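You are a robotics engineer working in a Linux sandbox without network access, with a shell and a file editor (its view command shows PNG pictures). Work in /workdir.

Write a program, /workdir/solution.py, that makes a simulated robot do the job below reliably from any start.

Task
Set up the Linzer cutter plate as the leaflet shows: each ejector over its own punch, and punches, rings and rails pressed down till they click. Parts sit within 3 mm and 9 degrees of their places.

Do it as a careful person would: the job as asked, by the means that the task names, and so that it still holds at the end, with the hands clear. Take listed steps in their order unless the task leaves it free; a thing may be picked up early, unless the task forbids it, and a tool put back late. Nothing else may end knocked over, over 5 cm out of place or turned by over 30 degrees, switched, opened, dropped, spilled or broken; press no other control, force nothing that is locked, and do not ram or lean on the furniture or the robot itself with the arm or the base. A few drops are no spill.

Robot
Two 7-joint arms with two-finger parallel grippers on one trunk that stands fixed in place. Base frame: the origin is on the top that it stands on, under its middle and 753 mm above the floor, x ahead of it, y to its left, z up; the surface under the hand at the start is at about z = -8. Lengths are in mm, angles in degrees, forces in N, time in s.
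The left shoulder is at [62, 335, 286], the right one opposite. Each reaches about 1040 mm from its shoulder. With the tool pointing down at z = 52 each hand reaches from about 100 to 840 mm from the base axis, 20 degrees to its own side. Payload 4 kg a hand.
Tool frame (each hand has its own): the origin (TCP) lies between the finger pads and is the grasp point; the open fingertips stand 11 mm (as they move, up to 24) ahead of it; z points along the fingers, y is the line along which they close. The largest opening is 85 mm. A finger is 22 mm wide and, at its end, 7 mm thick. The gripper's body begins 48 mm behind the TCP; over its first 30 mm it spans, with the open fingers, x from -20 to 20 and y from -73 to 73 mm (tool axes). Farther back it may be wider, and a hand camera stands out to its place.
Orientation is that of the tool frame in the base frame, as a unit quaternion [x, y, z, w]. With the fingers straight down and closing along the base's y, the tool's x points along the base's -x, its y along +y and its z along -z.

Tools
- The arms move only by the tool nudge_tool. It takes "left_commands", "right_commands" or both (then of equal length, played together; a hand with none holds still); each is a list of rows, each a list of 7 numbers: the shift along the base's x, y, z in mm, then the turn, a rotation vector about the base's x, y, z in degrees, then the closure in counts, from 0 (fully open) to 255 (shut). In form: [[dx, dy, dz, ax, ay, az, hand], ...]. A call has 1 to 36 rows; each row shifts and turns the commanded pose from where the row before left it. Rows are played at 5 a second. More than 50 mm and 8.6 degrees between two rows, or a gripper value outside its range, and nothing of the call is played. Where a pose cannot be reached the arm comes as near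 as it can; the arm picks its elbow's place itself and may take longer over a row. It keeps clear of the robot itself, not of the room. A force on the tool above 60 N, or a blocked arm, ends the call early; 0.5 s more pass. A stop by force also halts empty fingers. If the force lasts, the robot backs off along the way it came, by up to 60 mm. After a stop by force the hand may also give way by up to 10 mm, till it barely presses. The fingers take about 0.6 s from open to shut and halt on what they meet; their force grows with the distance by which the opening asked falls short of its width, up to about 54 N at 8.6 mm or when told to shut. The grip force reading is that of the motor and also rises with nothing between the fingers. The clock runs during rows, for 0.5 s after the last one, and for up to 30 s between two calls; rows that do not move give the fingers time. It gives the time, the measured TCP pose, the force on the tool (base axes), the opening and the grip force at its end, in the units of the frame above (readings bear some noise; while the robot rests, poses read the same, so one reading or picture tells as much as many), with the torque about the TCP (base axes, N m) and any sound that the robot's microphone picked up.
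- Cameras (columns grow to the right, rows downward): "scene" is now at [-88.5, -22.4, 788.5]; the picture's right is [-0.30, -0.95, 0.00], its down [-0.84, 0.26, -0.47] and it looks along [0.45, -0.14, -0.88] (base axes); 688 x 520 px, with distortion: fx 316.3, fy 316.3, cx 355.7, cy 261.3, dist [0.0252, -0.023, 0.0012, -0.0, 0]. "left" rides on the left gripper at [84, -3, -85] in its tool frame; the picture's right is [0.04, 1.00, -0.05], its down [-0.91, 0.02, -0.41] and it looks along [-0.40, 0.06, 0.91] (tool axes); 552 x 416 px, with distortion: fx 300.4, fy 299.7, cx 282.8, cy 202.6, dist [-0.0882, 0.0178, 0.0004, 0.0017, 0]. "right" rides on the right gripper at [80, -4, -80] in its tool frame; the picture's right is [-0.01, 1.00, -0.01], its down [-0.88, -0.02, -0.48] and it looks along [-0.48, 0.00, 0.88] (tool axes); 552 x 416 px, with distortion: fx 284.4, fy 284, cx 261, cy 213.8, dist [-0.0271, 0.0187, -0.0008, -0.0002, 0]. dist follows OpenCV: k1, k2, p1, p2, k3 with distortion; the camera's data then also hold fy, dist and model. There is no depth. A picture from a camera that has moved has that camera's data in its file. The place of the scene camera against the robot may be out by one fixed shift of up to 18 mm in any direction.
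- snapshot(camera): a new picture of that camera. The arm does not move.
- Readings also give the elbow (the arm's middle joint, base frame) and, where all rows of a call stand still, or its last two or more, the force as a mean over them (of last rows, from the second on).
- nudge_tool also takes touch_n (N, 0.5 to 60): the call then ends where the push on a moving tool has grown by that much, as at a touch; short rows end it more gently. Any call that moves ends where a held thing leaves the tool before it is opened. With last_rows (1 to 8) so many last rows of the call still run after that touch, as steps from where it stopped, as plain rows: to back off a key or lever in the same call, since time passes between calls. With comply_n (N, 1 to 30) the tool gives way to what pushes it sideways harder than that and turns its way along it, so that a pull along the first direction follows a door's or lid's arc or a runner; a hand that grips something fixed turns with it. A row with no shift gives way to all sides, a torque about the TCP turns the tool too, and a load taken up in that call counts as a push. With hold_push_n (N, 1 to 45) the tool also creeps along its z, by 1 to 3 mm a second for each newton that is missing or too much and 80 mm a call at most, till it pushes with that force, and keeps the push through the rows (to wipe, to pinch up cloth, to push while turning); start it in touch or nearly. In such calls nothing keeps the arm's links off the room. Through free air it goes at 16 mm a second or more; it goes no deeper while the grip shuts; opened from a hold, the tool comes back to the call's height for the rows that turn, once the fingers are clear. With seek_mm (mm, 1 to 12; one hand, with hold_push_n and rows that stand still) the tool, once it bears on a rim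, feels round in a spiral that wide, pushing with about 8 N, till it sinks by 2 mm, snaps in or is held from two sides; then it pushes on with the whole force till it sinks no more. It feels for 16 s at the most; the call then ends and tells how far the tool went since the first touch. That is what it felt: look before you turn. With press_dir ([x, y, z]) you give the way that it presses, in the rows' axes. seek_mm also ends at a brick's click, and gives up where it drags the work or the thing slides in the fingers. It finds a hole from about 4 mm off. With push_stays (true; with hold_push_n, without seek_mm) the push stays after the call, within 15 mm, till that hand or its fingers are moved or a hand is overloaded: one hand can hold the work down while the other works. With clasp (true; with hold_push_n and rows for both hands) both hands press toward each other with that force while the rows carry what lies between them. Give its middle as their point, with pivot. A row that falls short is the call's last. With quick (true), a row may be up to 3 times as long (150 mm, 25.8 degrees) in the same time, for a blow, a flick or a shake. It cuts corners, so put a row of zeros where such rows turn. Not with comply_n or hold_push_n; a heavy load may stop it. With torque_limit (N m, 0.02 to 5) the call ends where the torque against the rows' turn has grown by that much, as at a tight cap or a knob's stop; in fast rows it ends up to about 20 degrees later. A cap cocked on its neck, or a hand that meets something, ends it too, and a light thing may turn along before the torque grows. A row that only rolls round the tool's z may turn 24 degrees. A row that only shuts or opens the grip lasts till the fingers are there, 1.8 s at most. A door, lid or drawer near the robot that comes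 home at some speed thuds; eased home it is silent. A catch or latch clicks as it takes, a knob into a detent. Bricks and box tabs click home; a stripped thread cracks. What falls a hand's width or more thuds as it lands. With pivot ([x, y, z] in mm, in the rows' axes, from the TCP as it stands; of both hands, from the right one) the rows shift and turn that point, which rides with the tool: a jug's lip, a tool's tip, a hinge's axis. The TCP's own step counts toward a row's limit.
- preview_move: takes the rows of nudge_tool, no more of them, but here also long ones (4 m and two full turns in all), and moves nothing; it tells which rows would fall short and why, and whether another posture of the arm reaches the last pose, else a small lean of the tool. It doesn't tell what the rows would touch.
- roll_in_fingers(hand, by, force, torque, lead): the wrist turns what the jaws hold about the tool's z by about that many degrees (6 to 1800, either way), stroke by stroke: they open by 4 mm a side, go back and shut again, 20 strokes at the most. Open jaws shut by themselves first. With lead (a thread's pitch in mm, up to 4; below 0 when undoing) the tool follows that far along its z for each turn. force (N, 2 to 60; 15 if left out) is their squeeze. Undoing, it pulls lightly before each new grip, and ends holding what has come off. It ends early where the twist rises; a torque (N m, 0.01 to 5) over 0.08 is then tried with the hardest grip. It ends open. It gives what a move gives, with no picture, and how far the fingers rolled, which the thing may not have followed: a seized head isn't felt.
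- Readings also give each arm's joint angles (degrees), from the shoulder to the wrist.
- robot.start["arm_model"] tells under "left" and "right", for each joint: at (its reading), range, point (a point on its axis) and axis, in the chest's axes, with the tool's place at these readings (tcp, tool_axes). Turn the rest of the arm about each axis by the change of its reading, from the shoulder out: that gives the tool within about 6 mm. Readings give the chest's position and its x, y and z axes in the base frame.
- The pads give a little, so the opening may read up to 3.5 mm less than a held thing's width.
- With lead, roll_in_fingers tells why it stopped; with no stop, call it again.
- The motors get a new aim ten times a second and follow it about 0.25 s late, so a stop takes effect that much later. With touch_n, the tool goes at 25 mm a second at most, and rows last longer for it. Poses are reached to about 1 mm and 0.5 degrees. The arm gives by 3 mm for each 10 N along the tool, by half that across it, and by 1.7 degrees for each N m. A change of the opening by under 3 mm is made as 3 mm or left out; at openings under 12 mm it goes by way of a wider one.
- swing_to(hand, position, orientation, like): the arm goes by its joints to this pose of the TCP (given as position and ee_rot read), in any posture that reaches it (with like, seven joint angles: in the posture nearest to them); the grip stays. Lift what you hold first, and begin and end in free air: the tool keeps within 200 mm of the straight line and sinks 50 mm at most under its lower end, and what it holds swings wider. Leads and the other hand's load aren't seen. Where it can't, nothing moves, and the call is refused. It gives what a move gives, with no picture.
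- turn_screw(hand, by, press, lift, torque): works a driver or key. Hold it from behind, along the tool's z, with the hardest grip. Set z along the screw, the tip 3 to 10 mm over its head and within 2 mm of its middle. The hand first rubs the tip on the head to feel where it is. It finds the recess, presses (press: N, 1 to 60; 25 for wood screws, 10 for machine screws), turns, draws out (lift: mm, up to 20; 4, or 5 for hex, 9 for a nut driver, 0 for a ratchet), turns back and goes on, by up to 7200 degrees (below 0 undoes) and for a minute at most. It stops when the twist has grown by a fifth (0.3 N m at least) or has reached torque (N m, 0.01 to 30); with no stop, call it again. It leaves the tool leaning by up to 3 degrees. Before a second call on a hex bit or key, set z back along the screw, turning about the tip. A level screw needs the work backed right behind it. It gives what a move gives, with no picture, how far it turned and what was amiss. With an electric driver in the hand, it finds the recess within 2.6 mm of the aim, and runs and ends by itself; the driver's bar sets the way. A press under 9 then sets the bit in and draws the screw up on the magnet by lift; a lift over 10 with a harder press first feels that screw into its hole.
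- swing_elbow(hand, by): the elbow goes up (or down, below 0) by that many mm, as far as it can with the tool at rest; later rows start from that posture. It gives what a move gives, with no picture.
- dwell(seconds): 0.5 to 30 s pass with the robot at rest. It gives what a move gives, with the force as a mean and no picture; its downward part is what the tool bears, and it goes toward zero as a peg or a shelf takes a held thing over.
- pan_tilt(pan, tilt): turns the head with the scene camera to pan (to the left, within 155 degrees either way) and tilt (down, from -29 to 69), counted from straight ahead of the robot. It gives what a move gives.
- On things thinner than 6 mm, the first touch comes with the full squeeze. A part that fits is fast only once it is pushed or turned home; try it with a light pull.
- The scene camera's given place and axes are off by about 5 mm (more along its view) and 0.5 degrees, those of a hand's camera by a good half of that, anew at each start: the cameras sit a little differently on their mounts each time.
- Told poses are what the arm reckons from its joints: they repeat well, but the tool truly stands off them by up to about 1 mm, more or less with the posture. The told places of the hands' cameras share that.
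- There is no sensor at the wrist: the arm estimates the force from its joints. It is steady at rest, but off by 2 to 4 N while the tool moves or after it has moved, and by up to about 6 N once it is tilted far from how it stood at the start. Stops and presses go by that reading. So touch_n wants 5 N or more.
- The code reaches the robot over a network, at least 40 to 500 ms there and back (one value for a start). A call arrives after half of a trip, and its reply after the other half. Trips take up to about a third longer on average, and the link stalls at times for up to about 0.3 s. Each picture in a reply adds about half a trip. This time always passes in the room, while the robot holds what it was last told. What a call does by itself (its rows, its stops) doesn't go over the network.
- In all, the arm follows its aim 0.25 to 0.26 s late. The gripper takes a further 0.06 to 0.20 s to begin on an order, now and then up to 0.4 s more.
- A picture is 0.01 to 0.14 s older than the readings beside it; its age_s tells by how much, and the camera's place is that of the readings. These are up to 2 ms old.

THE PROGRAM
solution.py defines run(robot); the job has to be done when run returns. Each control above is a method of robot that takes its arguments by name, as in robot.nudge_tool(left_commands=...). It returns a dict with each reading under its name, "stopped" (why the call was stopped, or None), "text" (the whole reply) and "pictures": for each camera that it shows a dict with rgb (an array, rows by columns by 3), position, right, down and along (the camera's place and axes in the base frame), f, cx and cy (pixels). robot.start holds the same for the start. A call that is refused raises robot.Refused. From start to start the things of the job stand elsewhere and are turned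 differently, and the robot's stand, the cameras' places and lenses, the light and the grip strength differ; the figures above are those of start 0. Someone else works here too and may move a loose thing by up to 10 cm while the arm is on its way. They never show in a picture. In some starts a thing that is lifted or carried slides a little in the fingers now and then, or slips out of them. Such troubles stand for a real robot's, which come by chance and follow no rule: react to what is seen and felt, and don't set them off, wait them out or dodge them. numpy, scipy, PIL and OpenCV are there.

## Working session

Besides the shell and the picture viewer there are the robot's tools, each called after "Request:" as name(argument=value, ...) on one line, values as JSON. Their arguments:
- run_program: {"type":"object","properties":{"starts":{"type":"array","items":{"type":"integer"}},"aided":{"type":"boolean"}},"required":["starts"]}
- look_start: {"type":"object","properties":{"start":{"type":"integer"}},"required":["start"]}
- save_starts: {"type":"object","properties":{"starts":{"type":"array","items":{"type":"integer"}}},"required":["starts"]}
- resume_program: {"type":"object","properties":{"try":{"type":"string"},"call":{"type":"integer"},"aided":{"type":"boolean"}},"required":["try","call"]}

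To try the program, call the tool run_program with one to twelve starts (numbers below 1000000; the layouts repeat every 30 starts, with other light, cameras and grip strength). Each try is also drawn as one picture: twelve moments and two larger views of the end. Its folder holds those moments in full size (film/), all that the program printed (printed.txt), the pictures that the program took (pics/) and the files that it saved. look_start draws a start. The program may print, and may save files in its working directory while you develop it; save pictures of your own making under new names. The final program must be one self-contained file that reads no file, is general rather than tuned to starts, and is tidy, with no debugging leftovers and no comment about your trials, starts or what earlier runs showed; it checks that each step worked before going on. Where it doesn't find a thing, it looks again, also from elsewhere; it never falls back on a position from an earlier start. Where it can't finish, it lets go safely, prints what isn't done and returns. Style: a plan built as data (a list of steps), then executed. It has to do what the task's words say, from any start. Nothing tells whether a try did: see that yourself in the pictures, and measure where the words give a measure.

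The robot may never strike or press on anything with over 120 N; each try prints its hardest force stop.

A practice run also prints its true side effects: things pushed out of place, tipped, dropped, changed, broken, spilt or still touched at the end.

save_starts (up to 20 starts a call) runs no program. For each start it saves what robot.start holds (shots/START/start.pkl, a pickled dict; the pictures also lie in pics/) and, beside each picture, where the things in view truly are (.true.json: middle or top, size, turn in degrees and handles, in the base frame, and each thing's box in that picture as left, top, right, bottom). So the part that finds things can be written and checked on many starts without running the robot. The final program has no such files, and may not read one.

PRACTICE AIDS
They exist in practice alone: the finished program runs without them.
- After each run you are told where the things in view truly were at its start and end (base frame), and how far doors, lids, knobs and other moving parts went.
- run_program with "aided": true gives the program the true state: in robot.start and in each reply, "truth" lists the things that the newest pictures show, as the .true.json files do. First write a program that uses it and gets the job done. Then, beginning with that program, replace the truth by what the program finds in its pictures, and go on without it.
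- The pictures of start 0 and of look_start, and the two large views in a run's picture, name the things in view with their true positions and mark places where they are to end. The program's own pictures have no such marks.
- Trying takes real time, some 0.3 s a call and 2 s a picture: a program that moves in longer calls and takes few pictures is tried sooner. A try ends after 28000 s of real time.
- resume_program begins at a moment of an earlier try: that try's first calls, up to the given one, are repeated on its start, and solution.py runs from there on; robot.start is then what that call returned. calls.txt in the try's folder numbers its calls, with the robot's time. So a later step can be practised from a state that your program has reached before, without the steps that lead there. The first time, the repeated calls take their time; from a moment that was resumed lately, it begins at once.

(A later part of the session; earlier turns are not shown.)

```bash
cd /workdir && cat src/g_arm.py src/h_world.py
```

```text
# --------------------------------------------------------------------------- arms

GIVE = 0.3  # mm by which an arm yields to each newton along the tool


class Trouble(Exception):
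    """A step went wrong in a way that a fresh look and a new attempt may mend."""


class Lost(Trouble):
    """The part at hand is not where it was thought to be."""


class Linkage:
    """An arm's kinematics, from the model that the robot tells."""

    def __init__(self, model, chest):
        self.points, self.axes = np.array(model["point"]) + chest, unit(model["axis"])
        self.tcp, self.tool = np.array(model["tcp"]) + chest, np.array(model["tool_axes"]).T
        self.low, self.high = np.array(model["range"]).T
        self.tcp, self.tool, self.points, self.axes = (v[0] for v in self.forward(-np.array([model["at"]])))
        self.shoulder = np.r_[self.points[0, :2], self.points[1, 2]]
        self.upper, self.fore, self.hand = np.diff([*self.points[1::2, 2], self.tcp[2]])

    def forward(self, postures):
        """TCP positions, tool axes, joint points and joint axes for rows of joint angles."""
        rotation, shift, points, axes = np.tile(np.eye(3), (len(postures), 1, 1)), 0.0, [], []
        for point, axis, angles in zip(self.points, self.axes, np.transpose(postures)):
            points.append(rotation @ point + shift)
            axes.append(rotation @ axis)
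            rotation = rotation @ turn(angles[:, None] * axis)
            shift = points[-1] - rotation @ point
        return rotation @ self.tcp + shift, rotation @ self.tool, np.stack(points, 1), np.stack(axes, 1)

    def follow(self, postures, goal, rounds=7):
        """Bends each posture by the least that reaches the goal; keeps those within the joints' ranges."""
        for _ in range(rounds):
            tcp, tool, points, axes = self.forward(postures)
            error = np.c_[(goal[:3, 3] - tcp) / 300, np.radians(turn_vector(goal[:3, :3] @ tool.transpose(0, 2, 1)))]
            rates = np.concatenate([np.cross(axes, tcp[:, None] - points) / 300, axes], axis=2)
            step = rates @ np.linalg.solve(rates.transpose(0, 2, 1) @ rates + 1e-4 * np.eye(6), error[..., None])
            postures = postures + np.clip(np.degrees(step[..., 0]), -20, 20)
        return postures[(abs(error).max(1) < 0.004) & (self.room(postures).min(1) > 1.5)]

    def raised(self, posture, tool, rise):
        """The tool pose and posture after as much of the rise as is in reach."""
        for share in (1, 0.6, 0.3):
            top = shifted(tool, Z * rise * share)
            for bent in self.follow(posture[None], top):
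                if self.room(bent)[3] > 12:
                    return top, bent
        return tool, posture

    def sweep(self, first, last, arch):
        """Postures and tool poses, a row apart, from one posture to another; the shoulder lifts on the way."""
        def postures(count):
            bow = np.outer(np.sin(np.linspace(0, np.pi, count)), np.eye(7)[1])
            return np.linspace(first, last, count) - arch * bow

        tcp, tool = self.forward(postures(40))[:2]
        turning = norm(turn_vector(tool[1:] @ tool[:-1].transpose(0, 2, 1))).max() / 8.2
        sweep = postures(int(39 * max(turning, norm(np.diff(tcp, axis=0)).max() / 40)) + 2)
        return sweep, [pose(*pair) for pair in zip(*self.forward(sweep)[:2])]

    def room(self, postures):
        return np.minimum(postures - self.low, self.high - postures)

    def postures(self, goal):
        """Postures that reach the goal, with the elbow swung to several sides."""
        reach = goal[:3, 3] - self.hand * goal[:3, 2] - self.shoulder
        span, way = norm(reach), unit(reach)
        if not 225 < span < self.upper + self.fore - 8:
            return np.empty((0, 7))
        along = (span ** 2 + self.upper ** 2 - self.fore ** 2) / (2 * span)
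        up = unit(Z - way * way[2])
        swings = polar(np.sqrt(self.upper ** 2 - along ** 2), np.repeat([-45, -30, -15, 0, 15, 30, 45], 4))
        elbows = way * along + swings @ [up, np.cross(way, up)]
        flips = [np.resize([1, 1, -1, -1], len(elbows)), 1, np.resize([1, -1], len(elbows))]
        frame, angles = np.tile(np.eye(3), (len(elbows), 1, 1)), []
        for limb, flip in zip([elbows, reach - elbows, goal[None, :3, 2]], flips):
            local = (unit(limb)[:, None] @ frame)[:, 0]
            angles += [heading(local.T * flip), flip * angle_between(local, Z)]
            frame = frame @ turn(angles[-2][:, None] * Z) @ turn(angles[-1][:, None] * Y)
        angles.append(heading((frame.transpose(0, 2, 1) @ goal[:3, :3] @ self.tool.T)[:, :, 0].T))
        return self.follow(np.transpose(angles) * np.sign(self.axes.sum(1)), goal, 4)

    def strain(self, postures):
        """Grows as postures near the joints' ends, straighten the wrist or swing the elbow aside."""
        _, _, points, axes = self.forward(postures)
        cramped = (np.maximum(0, [30, 20, 30, 8, 30, 20, 40] - self.room(postures)) ** 2).sum(1) / 60
        return (cramped + 10 * axes[:, 3, 2] ** 2 + np.maximum(0, 18 - abs(postures[:, 5])) / 3
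                + (postures[:, [0, 2, 4]] ** 2).sum(1) / 100 ** 2)

    def spine(self, postures, with_hand=False):
        """Points along the middle of the upper arm, forearm and wrist."""
        tcp, _, points, _ = self.forward(postures)
        if with_hand:
            points = np.concatenate([points, (0.3 * points[:, -1] + 0.7 * tcp)[:, None]], axis=1)
        return np.concatenate([points[:, 2:], (points[:, 1:-1] + points[:, 2:]) / 2], axis=1)


class Arm:
    """One arm with its gripper and camera."""

    def __init__(self, robot, side, readings):
        self.robot, self.side, self.readings = robot, side, readings
        self.outward = 1 if side == "left" else -1
        self.linkage = Linkage(robot.start["arm_model"][side], np.array(robot.start["chest position"]))
        self.mount, self.aim, self.closure = np.eye(4), self.tool, 0.0
        self.held, self.hold, self.clicked = None, None, False
        self.told_camera = inverse(self.tool) @ View(robot.start["pictures"][side], self.mount).told

    def reading(self, name):
        return np.array(self.readings[f"{self.side}_{name}"], float)

    @property
    def tool(self):
        return pose(self.reading("position"), Rotation.from_quat(self.reading("ee_rot")).as_matrix())

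    @property
    def posture(self):
        return self.reading("joint angles")

    @property
    def gap(self):
        return float(self.reading("finger_gap"))

    def look(self):
        picture = self.robot.snapshot(camera=self.side)["pictures"][self.side]
        view = View(picture, self.mount, self.tool, self.gap)
        keep_view(self, picture)  # DEV
        return view

    def looking_at(self, target, distance, bearing, slant):
        """The tool pose that puts the camera at this bearing from the target and this far off the vertical."""
        camera = self.told_camera @ self.mount
        ray = camera[:3, :3] @ unit([0, -0.2, 1])
        lean = np.degrees(np.arctan2(-ray[0], ray[2])) - slant
        rotation = turn(Z * (bearing + 180)) @ turn(Y * lean) @ DOWN
        return pose(target - rotation @ (camera[:3, 3] + distance * ray), rotation)

    def rows(self, path, stride=45.0):
        rows = []
        for a, b in zip([self.aim] + path, path):
            step = np.r_[b[:3, 3] - a[:3, 3], turn_vector(b[:3, :3] @ a[:3, :3].T)]
            count = int(max(1, np.ceil(norm(step[:3]) / stride), np.ceil(norm(step[3:]) / 8.4)))
            rows += [[*map(float, step / count), self.closure]] * count
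        return rows

    def play(self, rows, **options):
        reply = self.robot.nudge_tool(**{f"{self.side}_commands": rows}, **options)
        self.readings.update(reply)
        self.clicked |= bool(re.search("heard.*(snap|click)", reply["text"]))
        note_reply(self, reply, rows, options)  # DEV
        return reply

    def can_follow(self, path):
        rows = self.rows(path)
        while len(rows) > 36:
            pairs = [np.array(rows[i:i + 2]) for i in range(0, len(rows), 2)]
            rows = [[*map(float, pair[:, :6].sum(0)), self.closure] for pair in pairs]
        reply = self.robot.preview_move(**{f"{self.side}_commands": rows})
        if "fall short" in reply["text"]: log("preview", reply["text"][:200])  # DEV
        return "fall short" not in reply["text"]

    def move(self, *path, stride=45.0, **options):
        """Moves along straight lines through the poses. Gives the reason if it was stopped."""
        rows = self.rows(list(path), stride)
        for first in range(0, len(rows), 36):
            stopped = self.play(rows[first:first + 36], **options)["stopped"]
            if stopped:
                self.aim = self.tool
                return stopped
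        self.aim = path[-1]
        return None

    def shift(self, by, **options):
        return self.move(shifted(self.aim, by), **options)

    def settle(self, goal, within=0.25):
        """Moves to the goal and takes out what the joints' friction leaves of the way."""
        self.move(goal, stride=10)
        for _ in range(4):
            shift, twist = goal[:3, 3] - self.tool[:3, 3], goal[:3, :3] @ self.tool[:3, :3].T
            if norm(shift[:2]) < within and norm(turn_vector(twist)) < 1.2 * within or norm(shift) > 3:
                break
            self.move(pose(self.aim[:3, 3] + 0.9 * shift, twist @ self.aim[:3, :3]))

    def push_down(self, force, seconds, **options):
        """Presses straight down for a while and eases off again. Gives the tool's pose under the full force."""
        self.play([[0.0] * 6 + [self.closure]] * int(5 * seconds), hold_push_n=force, press_dir=[0, 0, -1], **options)
        pressed = self.tool
        for _ in range(4):
            if self.reading("force")[2] > 4.5:
                self.shift(Z * GIVE * (self.reading("force")[2] - 1), stride=5)
                log("   ease", self.tool[:3, 3] - pressed[:3, 3], self.reading("force"))  # DEV
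        self.aim = self.tool
        return pressed

    def swing(self, goal, posture):
        try:
            reply = self.robot.swing_to(hand=self.side, position=goal[:3, 3].tolist(), like=posture.tolist(),
                                        orientation=Rotation.from_matrix(goal[:3, :3]).as_quat().tolist())
        except self.robot.Refused as refusal:
            log("refused", refusal)  # DEV
            raise Trouble(f"the {self.side} arm cannot get there") from refusal
        self.readings.update(reply)
        note_reply(self, reply, None, {})  # DEV
        self.aim = self.tool if reply["stopped"] else goal

    def set_gap(self, gap):
        self.closure = 255.0 if gap <= 0 else closure_for(gap)
        self.play([[0.0] * 6 + [self.closure]])

    def miss(self, goal):
        """How far the tool is from the goal: mm, degrees."""
        return norm(goal[:3, 3] - self.tool[:3, 3]), norm(turn_vector(goal[:3, :3] @ self.tool[:3, :3].T))


# --------------------------------------------------------------------------- free space

class Space:
    """What stands on the table, and moves that keep clear of it."""

    def __init__(self, robot):
        self.robot = robot
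        readings = dict(robot.start)
        self.arms = [Arm(robot, side, readings) for side in ("left", "right")]
        self.floor, self.scale = -5.0, 1.0
        self.plate = self.leaflet = None
        self.boards, self.parts, self.clutter, self.parked = [], [], [], {}
        post = slab(110, 110, 330, 50)
        mast = Shape([(circle(75, 12), 0, 850, False, False)], 50)
        self.posts = [Thing("arm's foot", post, pose(arm.linkage.shoulder * [1, 1, 0] - 20 * Z)) for arm in self.arms]
        self.posts.append(Thing("mast", mast, pose(-20 * Z)))

    def things(self, but=()):
        everything = [self.plate, self.leaflet, *self.boards, *self.parts, *self.clutter, *self.posts]
        but = [*but, *(arm.held for arm in self.arms)]
        return [thing for thing in everything if thing not in but and thing and thing.pose is not None]

    def other(self, arm):
        return self.arms[arm is self.arms[0]]

    def clearance(self, points, but=(), enough=40.0):
        """The least distance from the points to the table, the walls behind the leaflet, or any thing."""
        least = min(enough, points[:, 2].min() - self.floor)
        low, high = points.min(0), points.max(0)
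        for thing in self.things(but):
            if norm(np.clip(thing.middle, low, high) - thing.middle) < thing.shape.radius + enough:
                local = apply(inverse(thing.pose), points)
                least = min(least, thing.shape.distance(local).min())
        if self.leaflet:
            right = self.leaflet.pose[:3, 0]
            offsets = points - self.leaflet.middle
            least = min(least, 690 + (offsets @ right).min(), 90 - (offsets @ np.cross(Z, right)).max())
        return least

    def hand_clearance(self, arm, tool, gap=None, but=()):
        points = gripper_skin(round(arm.gap if gap is None else gap))
        if arm.held and gap is None:
            points = np.vstack([points, apply(arm.hold, arm.held.sketch.points)])
        return self.clearance(apply(tool, points), but)

    def limb_clearance(self, arm, postures, but):
        return self.clearance(arm.linkage.spine(np.atleast_2d(postures)).reshape(-1, 3), but, 70) - 48

    def best_posture(self, arm, goal, near=None):
        """The most comfortable posture for the goal and its cost, or (None, inf)."""
        postures = arm.linkage.postures(goal)
        if len(postures):
            costs = arm.linkage.strain(postures)
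            if near is not None:
                costs += abs(postures - near).max(1) / 90
            if self.other(arm) in self.parked:
                apart = norm(arm.linkage.spine(postures, True)[:, :, None] - self.parked[self.other(arm)]).min((1, 2))
                costs += np.maximum(0, 230 - apart) ** 2 / 300
            for k in np.argsort(costs):
                if self.limb_clearance(arm, postures[k], self.posts[:2]) > 10:
                    return postures[k], costs[k]
        return None, np.inf

    def route(self, arm, goal, posture):
        """The lowest clear path: straight up, across as the joints would sweep, and straight down."""
        start = arm.tool
        hand_margin = min(14.0, self.hand_clearance(arm, start) + 6, self.hand_clearance(arm, goal) + 6)
        limb_margin = min(8.0, self.limb_clearance(arm, arm.posture, self.posts) - 3)
        for rise in (0, 25, 50, 85, 130, 190, 260):
            level = min(start[2, 3], goal[2, 3]) + rise
            (up, first), (over, last) = (arm.linkage.raised(q, end, max(level - end[2, 3], rise / 3))
                                         for q, end in ((arm.posture, start), (posture, goal)))
            sweep, path = arm.linkage.sweep(first, last, rise / 20)
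            path[0], path[-1] = up, over
            if self.limb_clearance(arm, sweep, self.posts) > limb_margin and all(
                    self.hand_clearance(arm, p) > hand_margin for p in path):
                return path, last
        raise Trouble(f"the {arm.side} hand has no clear way")

    def park(self, arm):
        """Takes the hand up and out to its own side, unless it is there."""
        goal = arm.looking_at([335, self.plate.middle[1] + 520 * arm.outward, self.floor], 310, 90 * arm.outward, 0)
        if arm.miss(goal)[0] > 60:
            self.travel(arm, goal, alone=False)
        self.parked[arm] = arm.linkage.spine(arm.posture[None], True)[0]

    def travel(self, arm, goal, alone=True):
        """Takes the hand through free air to the goal; the other hand first makes way if it is to be alone."""
        if alone:
            self.park(self.other(arm))
        posture, _ = self.best_posture(arm, goal, arm.posture)
        if posture is None:
            raise Trouble(f"the {arm.side} hand cannot reach there")
        path, last = self.route(arm, goal, posture)
        if arm.can_follow(path + [goal]):
            stopped = arm.move(*path, goal)
            if stopped:
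                raise Trouble(f"the {arm.side} hand was stopped on its way: {stopped}")
            log("travel", arm.side, goal[:3, 3], len(path), posture.round(), (arm.posture - posture).round())  # DEV
        if arm.miss(goal)[0] > 4 or arm.miss(goal)[1] > 2 or abs(arm.posture - posture)[3:].max() > 70:
            path, last = self.route(arm, goal, posture)
            arm.move(path[0])
            arm.swing(path[-1], last)
            arm.move(goal)
        if arm.miss(goal)[0] > 4 or arm.miss(goal)[1] > 2:
            arm.aim = arm.tool
            raise Trouble(f"the {arm.side} hand fell short")
```

```bash
cd /workdir && cat src/i_scout.py
```

```text
# --------------------------------------------------------------------------- finding things

BEVEL = 0.7  # rounded edges make a slab look this much lower than it is
HOLLOW = 0.075  # unevenness of shading between that of a flat end face and that of a hollow one


def strongest(matches):
    return max(matches, key=lambda match: match.evidence)


def stretched(at, percent):
    return at @ np.diag([*(1 + np.ones(3) * percent / 100), 1])


class Scout(Space):
    """Finds the things on the table in the cameras' pictures."""

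    def watch(self, arm, target, distance, bearing, slant):
        """Takes a picture of the target from the reachable viewpoint nearest to the one asked for."""
        options = grid([0, 20, -20, 45, -45, 80, -80, 120, -120, 180], [0, 15, -15, 30], [0, 40, 90])
        for swing, lean, back in options[np.argsort(abs(options) @ [1, 1.5, 0.8])]:
            goal = arm.looking_at(target, distance + back, bearing + swing, slant + lean)
            if self.hand_clearance(arm, goal) > 15 and self.best_posture(arm, goal)[1] < 25:
                self.travel(arm, goal)
                return arm.look()
        raise Trouble(f"the {arm.side} camera cannot get a view of the place")

    def search_plate(self, views, centres, reach, step, scales, turns):
        """The best match of the plate, and its scale."""
        shapes, found, matches = [plate_shape(scale, spacing=12) for scale in scales], [], []
        for centre in centres:
            guesses = [(shape, pose([*centre, self.floor], turn(Z * a))) for shape in shapes for a in turns]
            found += scan(guesses, views, reach, step)[:3]
        for _, shape, at in sorted(found, key=lambda entry: -entry[0])[:6]:
            values = adjust(lambda v: with_views(shape, views, stretched(varied(shape, at, v), v[6])),
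                            [10, 10, 0.1, 0.01, 0.01, 5, 3], [4, 3, 2, 1.5])
            scale = shape.height / DECK * (1 + values[6] / 100)
            matches.append(Match(plate_shape(scale), views, varied(shape, at, values)))
        return strongest(matches)

    def find_plate_and_leaflet(self):
        picture = self.robot.start["pictures"]["scene"]
        for pan in (0, 25, -25, None):
            view = View(picture, np.eye(4))
            match = self.search_plate([view], grid([370], range(-450, 451, 300)), 160, 5,
                                      (0.93, 1.0, 1.07), range(-180, 0, 5))
            if match.share > 0.65:
                break
            if pan is None:
                raise Trouble("the plate is nowhere to be seen")
            self.robot.pan_tilt(pan=pan, tilt=62)
            picture = self.robot.snapshot(camera="scene")["pictures"]["scene"]
        self.plate, self.scale = Thing("plate", match.shape, match.pose), match.shape.height / DECK
        self.find_leaflet(view)

    def find_leaflet(self, view):
        """Finds the leaflet by its foot, where wood gives way to white paper behind the plate."""
        blue = np.log(cv2.GaussianBlur(view.rgb[..., 2].astype(np.float32), (0, 0), 0.7) + 10)
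        band = grid(range(-200, 201, 10), [-8, -4, 4, 8], [0])
        feet = [self.plate.pose @ pose([x, y, 0], turn(Z * a))
                for x, y, a in grid(range(-100, 101, 20), range(80, 260, 3), range(-24, 25, 2))]
        tones = lookup(blue, view.project(np.array([apply(foot, band) for foot in feet]))).reshape(len(feet), -1, 4)
        steps = np.clip(tones[..., 2:].min(2) - tones[..., :2].max(2), 0, 0.5).sum(1)
        self.leaflet = Thing("leaflet", slab(470, 350, 6), feet[steps.argmax()] @ pose(rotation=turn(54 * X)) @ pose(175 * Y))

    def calibrate(self, arm, views):
        """Fits the hand camera's mount, the plate's pose and the kit's scale to pictures of plate and fingers."""
        shape, turns = self.plate.shape, heading(self.plate.pose[:3, 0]) + np.arange(-4, 5, 2)
        start = self.search_plate(views, [self.plate.middle[:2]], 40, 4, [self.scale], turns).pose
        pads, tips = pad_model(views[0].gap)
        fingers = [(pads, view.unmasked(), view.tool @ tips) for view in views[::2]]

        def sightings(values, more):
            undo = inverse(pose(values[7:10], turn(values[10:])))
            seen = with_views(shape, views, stretched(varied(shape, start, values), values[6])) + more
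            return [(body, view, view.pose @ undo @ inverse(view.pose) @ at) for body, view, at in seen]

        for more, reaches in (([], (12, 9, 6, 4, 3, 2)), (fingers, (4, 3, 2, 1.5, 1.5))):
            values = adjust(lambda v: sightings(v, more), [9, 9, 9, 0.01, 0.01, 3, 3, 4, 4, 4, 1, 1, 1], reaches)
            arm.mount[:] = arm.mount @ pose(values[7:10], turn(values[10:]))
            start, self.scale = varied(shape, start, values), self.scale * (1 + values[6] / 100)
            shape = plate_shape(self.scale)
            log("calib", arm.side, start[:3, 3], round(self.scale, 4), arm.mount[:3, 3], turn_vector(arm.mount[:3, :3]), round(Match(shape, views, start).share, 2))  # DEV
        if Match(shape, views, start).share < 0.5:
            raise Trouble(f"the {arm.side} camera does not show the plate where it should be")
        self.leaflet.pose = start @ inverse(self.plate.pose) @ self.leaflet.pose
        self.plate.shape, self.plate.pose, self.floor = shape, start, start[2, 3] + BEVEL

    def sweep_side(self, arm, slant):
        """Overlapping pictures of the table, from the plate out to the arm's own side."""
        targets = grid([335], self.plate.middle[1] + np.arange(40, 521, 120) * arm.outward, [self.floor])
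        return [self.watch(arm, target, 310, 90 * arm.outward, slant) for target in targets]

    def look_round(self):
        """Photographs the table on either side of the plate, and calibrates both hand cameras on the way."""
        views, scales = [], []
        for arm in self.arms[::-1]:
            home = heading(arm.linkage.shoulder - self.plate.middle)
            own = [self.watch(arm, self.plate.middle, distance, home + swing * arm.outward, slant)
                   for distance, swing, slant in ((200, 130, 25), (260, 50, 15))]
            own += self.sweep_side(arm, 0)
            self.calibrate(arm, own)
            views, scales = views + own, scales + [self.scale]
        self.scale = np.mean(scales)
        return views

    def find_board(self, views, side):
        def board(width, spacing=8.0):
            return slab(width, width, 0.047 * width, spacing)

        centre, matches = self.plate.pose @ pose([300 * side, -30, 0]), []
        shapes = [board(width, 14) for width in range(225, 300, 8)]
        guesses = [(shape, centre @ pose(rotation=turn(Z * a))) for shape in shapes for a in np.arange(-45, 45, 2.5)]
        for _, shape, at in scan(guesses, views, 130, 5)[:6]:
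            values = adjust(lambda v: with_views(shape, views, stretched(varied(shape, at, v), v[6])),
                            [8, 8, 0.5, 0.01, 0.01, 3, 3], [6, 4, 3, 2, 1.5])
            width = np.ptp(shape.outline) * (1 + values[6] / 100)
            matches.append(Match(board(width), views, varied(shape, at, values)))
        best = strongest(matches)
        return [Thing("board", best.shape, shifted(best.pose, BEVEL * Z))] if best.share > 0.45 else []

    def resting_poses(self, part, spot, reach):
        """How the part might lie near the spot: on the table, on a board or leaning on a board's edge."""
        supports, on_table = [], True
        for board in (self.plate, *self.boards):
            local = apply(inverse(board.pose), [*spot, 0])[:2]
            beyond, side = max(zip(abs(local) - board.shape.outline[0], (0, 1)))
            on_table &= beyond > -reach
            if beyond < reach:
                supports.append((board.pose[2, 3] + board.shape.height, np.eye(3)))
            if -reach < beyond < reach + 15 and part.kind != "rail":
                hinge = np.cross(Z, board.pose[:3, side]) * np.sign(local[side])
                supports += [(self.floor, turn(hinge * lean)) for lean in (15, 28)]
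        poses = []
        for level, lean in supports + [(self.floor, np.eye(3))] * int(on_table):
            for attitude in part.attitudes():
                at = pose(rotation=lean @ attitude) @ pose(-part.shape.middle)
                poses.append(shifted(at, [*spot, level - apply(at, part.shape.corners)[:, 2].min()]))
        return poses

    def best_match(self, part, views, spot, reach, step, *hints):
        views = [view for view in views if view.covers([*spot, self.floor + 20], part.shape.radius + reach)]
        guesses = [(part.sketch, at) for at in self.resting_poses(part, spot, reach)]
        starts = [*hints, *(at for _, _, at in scan(guesses, views, reach, step)[:8 if hints else 5])]
        return strongest(Match(part.shape, views, fit(part.shape, views, at)) for at in starts)

    def busy_map(self, views, centre, reaches):
        """A grid of spots on the table, and how busy the pictures are there, known things aside."""
        axes = [np.arange(c - r, c + r, 4.0) for c, r in zip(centre, reaches)]
        spots = grid(*axes, [self.floor + 20])
        total, count, flats = 0.0, 0.3, [self.plate, *self.boards]
        for view in views:
            seen = view.shows(view.project(spots)) & (norm(spots - view.eye) < 420)
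            total, count = total + seen * view.without(self.things(), flats).busyness(spots), count + seen
        shape = [len(axis) for axis in axes]
        return spots[:, :2].reshape(*shape, 2), (total / count).reshape(shape)

    def find_parts(self, parts, views, centre, reaches):
        """Looks for the parts within the given reaches (along x and y) of the centre; sets the poses of those found."""
        for kind in ("rail", "ejector", "ring", "punch"):
            wanted = [part for part in parts if part.kind == kind]
            if not wanted:
                continue
            if kind == "rail":
                tiles = [np.linspace(c - r + 75, c + r - 75, int(np.ceil(r / 75))) for c, r in zip(centre, reaches)]
                places, reach, step = grid(*tiles), 80, 4
            else:
                spots, busy = self.busy_map(views, centre, reaches)
                peaks = ndimage.gaussian_filter(busy, 2) - ndimage.percentile_filter(busy, 25, 25)
                tops = (peaks == ndimage.maximum_filter(peaks, 7)) & (peaks > 0.012)
                places, reach, step = spots[tops][np.argsort(-peaks[tops])][:8 if kind == "punch" else 20], 28, 2
            self.assign(wanted, views, list(places), reach, step)

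    def assign(self, wanted, views, places, reach, step):
        """Gives each part the best match among the places, the surest first."""
        matches, stale = {}, range(len(places))
        while wanted:
            clear = [view.without(self.things(self.boards), [self.plate]) for view in views]
            for part in {part.name: part for part in wanted}.values():
                for k in stale:
                    matches[part.name, k] = self.best_match(part, clear, places[k], reach, step)
            options = [(match, part) for part in wanted for (name, _), match in matches.items() if name == part.name]
            match, part = max(options, key=lambda option: option[0].merit, default=(None, None))
            log("assign", part.name, match.middle.round(), round(match.share, 2), round(match.merit, 1), [(round(m.share, 2), round(m.merit, 1)) for m in sorted([m for m, p in options if norm(m.middle - match.middle) > 20], key=lambda m: -m.merit)[:len(wanted) == 1]]) if match else 0  # DEV
            if not match or match.share < 0.5:
                return
            part.pose, wanted = match.pose, [other for other in wanted if other is not part]
            stale = {k for (_, k), other in matches.items()
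                     if part.shape.distance(apply(inverse(part.pose) @ other.pose, other.shape.points)).min() < 2}

    def survey(self):
        """Finds the plate, the boards and every part."""
        self.find_plate_and_leaflet()
        views = self.look_round()
        orders = {order: Match(plate_shape(self.scale, order), views, self.plate.pose) for order in permutations(FIGURES)}
        self.pockets = max(orders, key=lambda order: orders[order].evidence)
        self.plate.shape = orders[self.pockets].shape
        self.boards = self.find_board(views, -1) + self.find_board(views, 1)
        self.parts = [Part(kind, name, self.scale) for kind, name in KIT]
        self.find_parts(self.parts, views, [335, self.plate.middle[1]], [240, 540])

    def hollowness(self, part, views, at):
        """How unevenly shaded the upper end face of a punch in this pose is; None if no picture shows it."""
        face = widened(figure(part.figure), -1.5) * self.scale
        points = np.array([[*p, part.shape.height] for p in grid(*[np.arange(-15, 15, 0.5)] * 2)
                           if cv2.pointPolygonTest(face.astype(np.float32), p, False) > 0])
        spreads = []
        for view in views:
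            pixels = view.project(apply(at, points))
            if 12 < angle_between(view.eye - at[:3, 3], at[:3, 2]) < 66 and view.shows(pixels).mean() > 0.9:
                tones = np.log(lookup(view.rgb.mean(2).astype(np.float32), pixels) + 10)
                trend = points @ np.linalg.lstsq(points, tones, rcond=None)[0]
                spreads.append(np.std(tones - trend))
        return np.mean(spreads) if spreads else None

    def tell_ends(self, part, views):
        """Turns the part's pose so that its z points to its top: for a punch, that is the hollow cutting end."""
        if part.kind == "punch":
            ends = [self.hollowness(part, views, at) for at in (part.pose, part.pose @ part.flip)]
            log("ends", part.name, round(part.tilt), ends)  # DEV
            top, bottom = (HOLLOW if end is None else end for end in ends)
            flipped = bottom > top
        else:
            flipped = part.tilt > 90
        if flipped:
            part.pose = part.pose @ part.flip

    def inspect(self, arm, part, bearing):
        """Takes close pictures of the part and refines its pose. Gives the pictures, or None if it is gone."""
        target, distance, sides = part.middle, 160, [(bearing + 110, 30), (bearing - 70, 30)]
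        if part.kind == "rail" or 50 < part.tilt < 130:
            across = np.cross(part.pose[:3, 0], Z) if part.kind == "rail" else part.pose[:3, 2]
            distance, slant = (200, 22) if part.kind == "rail" else (160, 42)
            sides = [(heading(way), slant) for way in sorted((across, -across), key=lambda w: w[:2] @ polar(1, bearing))]
        views = [self.watch(arm, target, distance, *side) for side in sides]
        others = self.things([part, *self.boards])
        views = [view.without(others, [self.plate]) for view in views]
        rivals = [other for other in self.parts if other.kind == part.kind and other.name != part.name and not other.seated]
        matches = {one: self.best_match(one, views, target[:2], 14, 1.5, part.pose) for one in (part, *rivals)}
        best = max(matches, key=lambda one: matches[one].merit * (1.1 if one is part else 1))
        log("inspect", part.name, arm.side, {one.name: (round(m.share, 2), round(m.merit, 2)) for one, m in matches.items()}, "moved", matches[best].middle - target, [round(Match(best.shape, [v], matches[best].pose).share, 2) for v in views])  # DEV
        keep(what="inspect", name=best.name, pose=matches[best].pose, count=2)  # DEV
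        if matches[best].share < 0.45:
            return None
        part.pose, best.pose = best.pose, matches[best].pose
        self.tell_ends(best, views)
        if best is not part:
            raise Trouble(f"what seemed the {part.name} is the {best.name}")
        return views

    def search_again(self, part, last_seen):
        """Looks for a part that is not where it was: first round that place, then all over the table."""
        part.pose = None
        if last_seen is not None:
            arm = self.nearest_arm(last_seen)
            centre = np.r_[last_seen[:2], self.floor]
            home = heading(arm.linkage.shoulder - centre)
            views = [self.watch(arm, centre, 270, home + swing, 18) for swing in (60, 180, 300)]
            self.find_parts([part], views, centre[:2], [150, 150])
        if part.pose is None:
            views = [view for arm in self.arms for view in self.sweep_side(arm, 15)]
            self.find_parts([part], views, [335, self.plate.middle[1]], [280, 600])
        if part.pose is None:
            raise Trouble(f"the {part.name} is nowhere to be seen")

    def nearest_arm(self, point):
        return min(self.arms, key=lambda arm: abs(norm((point - arm.linkage.shoulder)[:2]) - 400))
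```

```bash
cd /workdir && cat src/j_plan.py
```

```text
# --------------------------------------------------------------------------- choosing grips

Grip = namedtuple("Grip", "cost arm tool width opening purpose goal")
PAD_DEPTH = 9.0  # from the fingertip to the middle of the grip
GRIP_INSET = {"punch": 8.0, "ejector": 2.5, "ring": 5.5, "rail": 8.0}  # from the part's top to the middle of the grip
STANDOFF = 45.0


class Planner(Scout):
    """Chooses how to take a part and where to bring it next."""

    def ways_to_hold(self, part, leans, sideways):
        """Yields (cost, tool pose, width); `leans` count from the part's axis, or from its side if sideways."""
        acrosses = [Z] if sideways else part.flats()
        level = unit(np.cross(part.pose[2, :3], Z))
        if 50 < part.tilt < 130 and not sideways:
            acrosses.append(level)
        for across in acrosses:
            width, middle = part.squeeze(across)
            base, stations = (np.cross(level, Z) if sideways else -Z), (0,)
            if part.kind == "rail":
                base = -Y * np.sign(part.pose[2, 1]) if sideways else -Z
                stations = (-68, 68, -88, 88, -35, 35) if sideways else (0, -25, 25)
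            for lean, station, sign in grid(leans, stations, (1, -1)):
                ahead = turn(across * lean) @ base
                point = middle + station * X - Z * ahead[2] * (middle[2] - GRIP_INSET[part.kind])
                axes = np.transpose([np.cross(sign * across, ahead), sign * across, ahead])
                tool = part.pose @ pose(point - ahead * (fingertip(width) - PAD_DEPTH), axes)
                slope = abs(90 - angle_between(tool[:3, 1], Z))
                if angle_between(tool[:3, 2], -Z) < 72 and slope < 46:
                    habit = abs(abs(lean) - leans[0]) / 6 + abs(abs(station) - abs(stations[0])) / 8
                    yield habit + slope / 3, tool, width

    def clear_grip(self, arm, part, tool, width):
        """Raises the grip and narrows its opening till it is clear. Gives (cost, tool, opening) or None."""
        def room(lift, gap, back=0.0):
            return self.hand_clearance(arm, shifted(tool, lift * Z) @ pose(-back * Z), gap, [part])

        underside = apply(part.pose, part.shape.corners)[:, 2].min()
        above = apply(tool, gripper_skin(round(width)))[:, 2].min() - underside
        best, most = None, 6.5 + 5 * abs(tool[2, 0])
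        for spare in (14, 9, 5.5):
            lift = np.clip(1.8 - min(room(4, width) - 4, room(4, width + spare) - 4, above + 0.4), 0, most)
            least = min(room(lift, width), *(room(lift, width + spare, back) for back in (0, 20, STANDOFF)))
            cost = lift / 3 + (14 - spare) / 2 + max(0, 6 - room(lift + 6, width + spare))
            if least > 1.0 and (best is None or cost < best[0]):
                best = cost, shifted(tool, lift * Z), width + spare
            if best and best[0] < 2.5:
                break
        return best

    def best_goal(self, arm, part, hold, opening, goals, near):
        """The best of the goals, given as (cost, the part's pose), for a part that is held like this."""
        best = np.inf, None
        for cost, goal in sorted(goals, key=lambda entry: entry[0])[:90]:
            if cost + 1.5 > best[0]:
                break
            tool = goal @ inverse(hold)
            room = self.hand_clearance(arm, shifted(tool, 2 * Z), opening, [part])
            if room > 2.5:
                cost += self.best_posture(arm, shifted(tool, 25 * Z), near)[1] + max(0, 8 - room) / 2
                if cost < best[0]:
                    best = cost, goal
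        return best

    def seats(self, part, seat):
        return [(0.0, self.plate.pose @ seat @ symmetry) for symmetry in part.symmetries]

    def set_on_top(self, part, rotation, spot):
        """The part's pose on a free, level place at the spot and the room round it, or (None, 0)."""
        at = pose([*spot, 0], rotation) @ pose(-part.shape.middle)
        points, level, but = apply(at, part.sketch.points), self.floor, [part]
        for board in self.boards:
            if abs(apply(inverse(board.pose), points)[:, :2]).max() < board.shape.outline.max() + (
                    20 if part.kind == "rail" else -22):
                level, but = board.pose[2, 3] + board.shape.height, [part, board]
        rise = Z * (level - points[:, 2].min())
        room = min(thing.shape.distance(apply(inverse(thing.pose), points + rise)).min() for thing in self.things(but))
        return (shifted(at, rise), room) if room > 28 else (None, 0.0)

    def free_places(self, arm, part, rotation, seat):
        """Places (cost, pose) at which to put the part down, in easy reach of a hand that can also reach its seat."""
        def handy(hand, points, most):
            distance = norm(points - hand.linkage.shoulder[:2])
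            return (distance > 290) & (distance < most)

        target = (self.plate.pose @ seat)[:2, 3]
        spots = grid(range(170, 461, 30), self.plate.middle[1] + np.arange(-420, 421, 30))
        fitters = [hand for hand in self.arms if norm(target - hand.linkage.shoulder[:2]) < 620]
        spots = spots[handy(arm, spots, 640) & np.any([handy(hand, spots, 580) for hand in fitters], axis=0)]
        rooms = [max(self.set_on_top(part, turn(Z * a) @ rotation, spot)[1] for a in (0, 45, 90, 135)) for spot in spots]
        costs = norm(spots - part.middle[:2]) / 120 + np.maximum(0, 75 - np.array(rooms)) / 8
        chosen, places = [], []
        for cost, spot in sorted(zip(costs, map(tuple, spots))):
            if len(chosen) < 7 and all(norm(np.subtract(spot, other)) > 70 for other in chosen):
                chosen.append(spot)
                places += [(cost, self.set_on_top(part, turn(Z * a) @ rotation, spot)[0]) for a in range(0, 360, 30)]
        return [place for place in places if place[1] is not None]

    def stages(self, part):
        """What may be done with the part next, the most useful first: (purpose, the leans to try, sideways)."""
        def both(*leans):
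            return [sign * lean for lean in leans for sign in (1, -1) if sign > 0 or lean % 180]

        if part.tilt < (40 if part.kind == "rail" else 50):
            return [("seat", both(0, 10, 20, 30), False), ("stand", both(0, 15, 30, 45), False)]
        if part.kind == "rail":
            return [("hand over", both(0, 12, 24), True)]
        if part.tilt < 130:
            return [("stand", both(60, 65, 55, 45, 35, 30, 25), False),
                    ("lay", both(90, 75, 105, 60, 120, 45, 135), False), ("lay", both(0, 15, 30), True)]
        return [("lay", both(150, 120, 155, 115, 135), False), ("carry", both(180, 165, 150, 135), False)]

    def goals(self, arm, part, purpose, tool, seat):
        if purpose == "seat":
            return self.seats(part, seat)
        axis = part.pose[:3, 2]
        if purpose == "lay" and part.tilt >= 130:
            end = unit(np.cross(tool[:3, 1], Z))
            end = min(end, -end, key=lambda way: (turn_onto(axis, way) @ tool[:3, 2])[2])
        else:
            end = {"stand": Z, "lay": unit(axis * [1, 1, 0]), "carry": -Z}[purpose]
        key = arm.side, *end.round(2)
        if key not in self.known_places:
            places = self.free_places(arm, part, turn_onto(axis, end) @ part.pose[:3, :3], seat)
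            if purpose != "stand":
                places = [(cost + self.tipping_cost(part, at), at) for cost, at in places]
            self.known_places[key] = places
        return self.known_places[key]

    def tipping_cost(self, part, at):
        """How awkward it would be to take the part from this pose with the lean that tipping it by 90 degrees needs."""
        rotation = turn(Z * (heading(at[:3, 2] + 0.01 * at[:3, 0]) + 180)) @ turn(-30 * Y) @ DOWN
        tool = pose(apply(at, part.shape.middle) + 4 * Z, rotation) @ pose(-22 * Z)
        if self.hand_clearance(self.arms[0], tool, np.ptp(part.shape.outline) + 20, [part]) < 5:
            return np.inf
        return min(self.best_posture(arm, tool)[1] for arm in self.arms)

    def choose_grip(self, part, seat, favourite=None, shunned=()):
        """The best grip for the next stage on the part's way to its seat; grips like the shunned ones count less."""
        self.known_places = {}
        for purpose, leans, sideways in self.stages(part):
            options, best = [], Grip(35.0, *[None] * 6)
            for cost, tool, width in self.ways_to_hold(part, leans, sideways):
                cost += 4 * sum(norm(turn_vector(tool[:3, :3] @ old[:3, :3].T)) < 20 for old in shunned)
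                options += [(cost + 2.5 * (favourite not in (None, arm)), arm, tool, width) for arm in self.arms]
            for cost, arm, tool, width in sorted(options, key=lambda option: option[0]):
                if cost + 1.5 > best.cost:
                    break
                posture, strain = self.best_posture(arm, tool @ pose(-15 * Z))
                clear = cost + strain < best.cost and self.clear_grip(arm, part, tool, width)
                if not clear or not len(arm.linkage.follow(posture[None], tool @ pose(-(STANDOFF + 5) * Z))):
                    continue
                cost, tool, opening, goal = cost + strain + clear[0], *clear[1:], None
                if purpose != "hand over" and cost < best.cost:
                    goals = self.goals(arm, part, purpose, tool, seat)
                    more, goal = self.best_goal(arm, part, inverse(tool) @ part.pose, width + 10, goals, posture)
                    cost += more
                if cost < best.cost:
                    best = Grip(cost, arm, tool, width, opening, purpose, goal)
            if best.arm:
                log("grip", part.name, f"tilt {part.tilt:.0f}", purpose, best.arm.side, f"cost {best.cost:.1f} w {best.width:.1f} open {best.opening:.1f}", "z", best.tool[:3, 2], "x", best.tool[:3, 0], "goal", None if best.goal is None else best.goal[:3, 3].round())  # DEV
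                return best
        raise Trouble(f"neither hand can get at the {part.name}")
```

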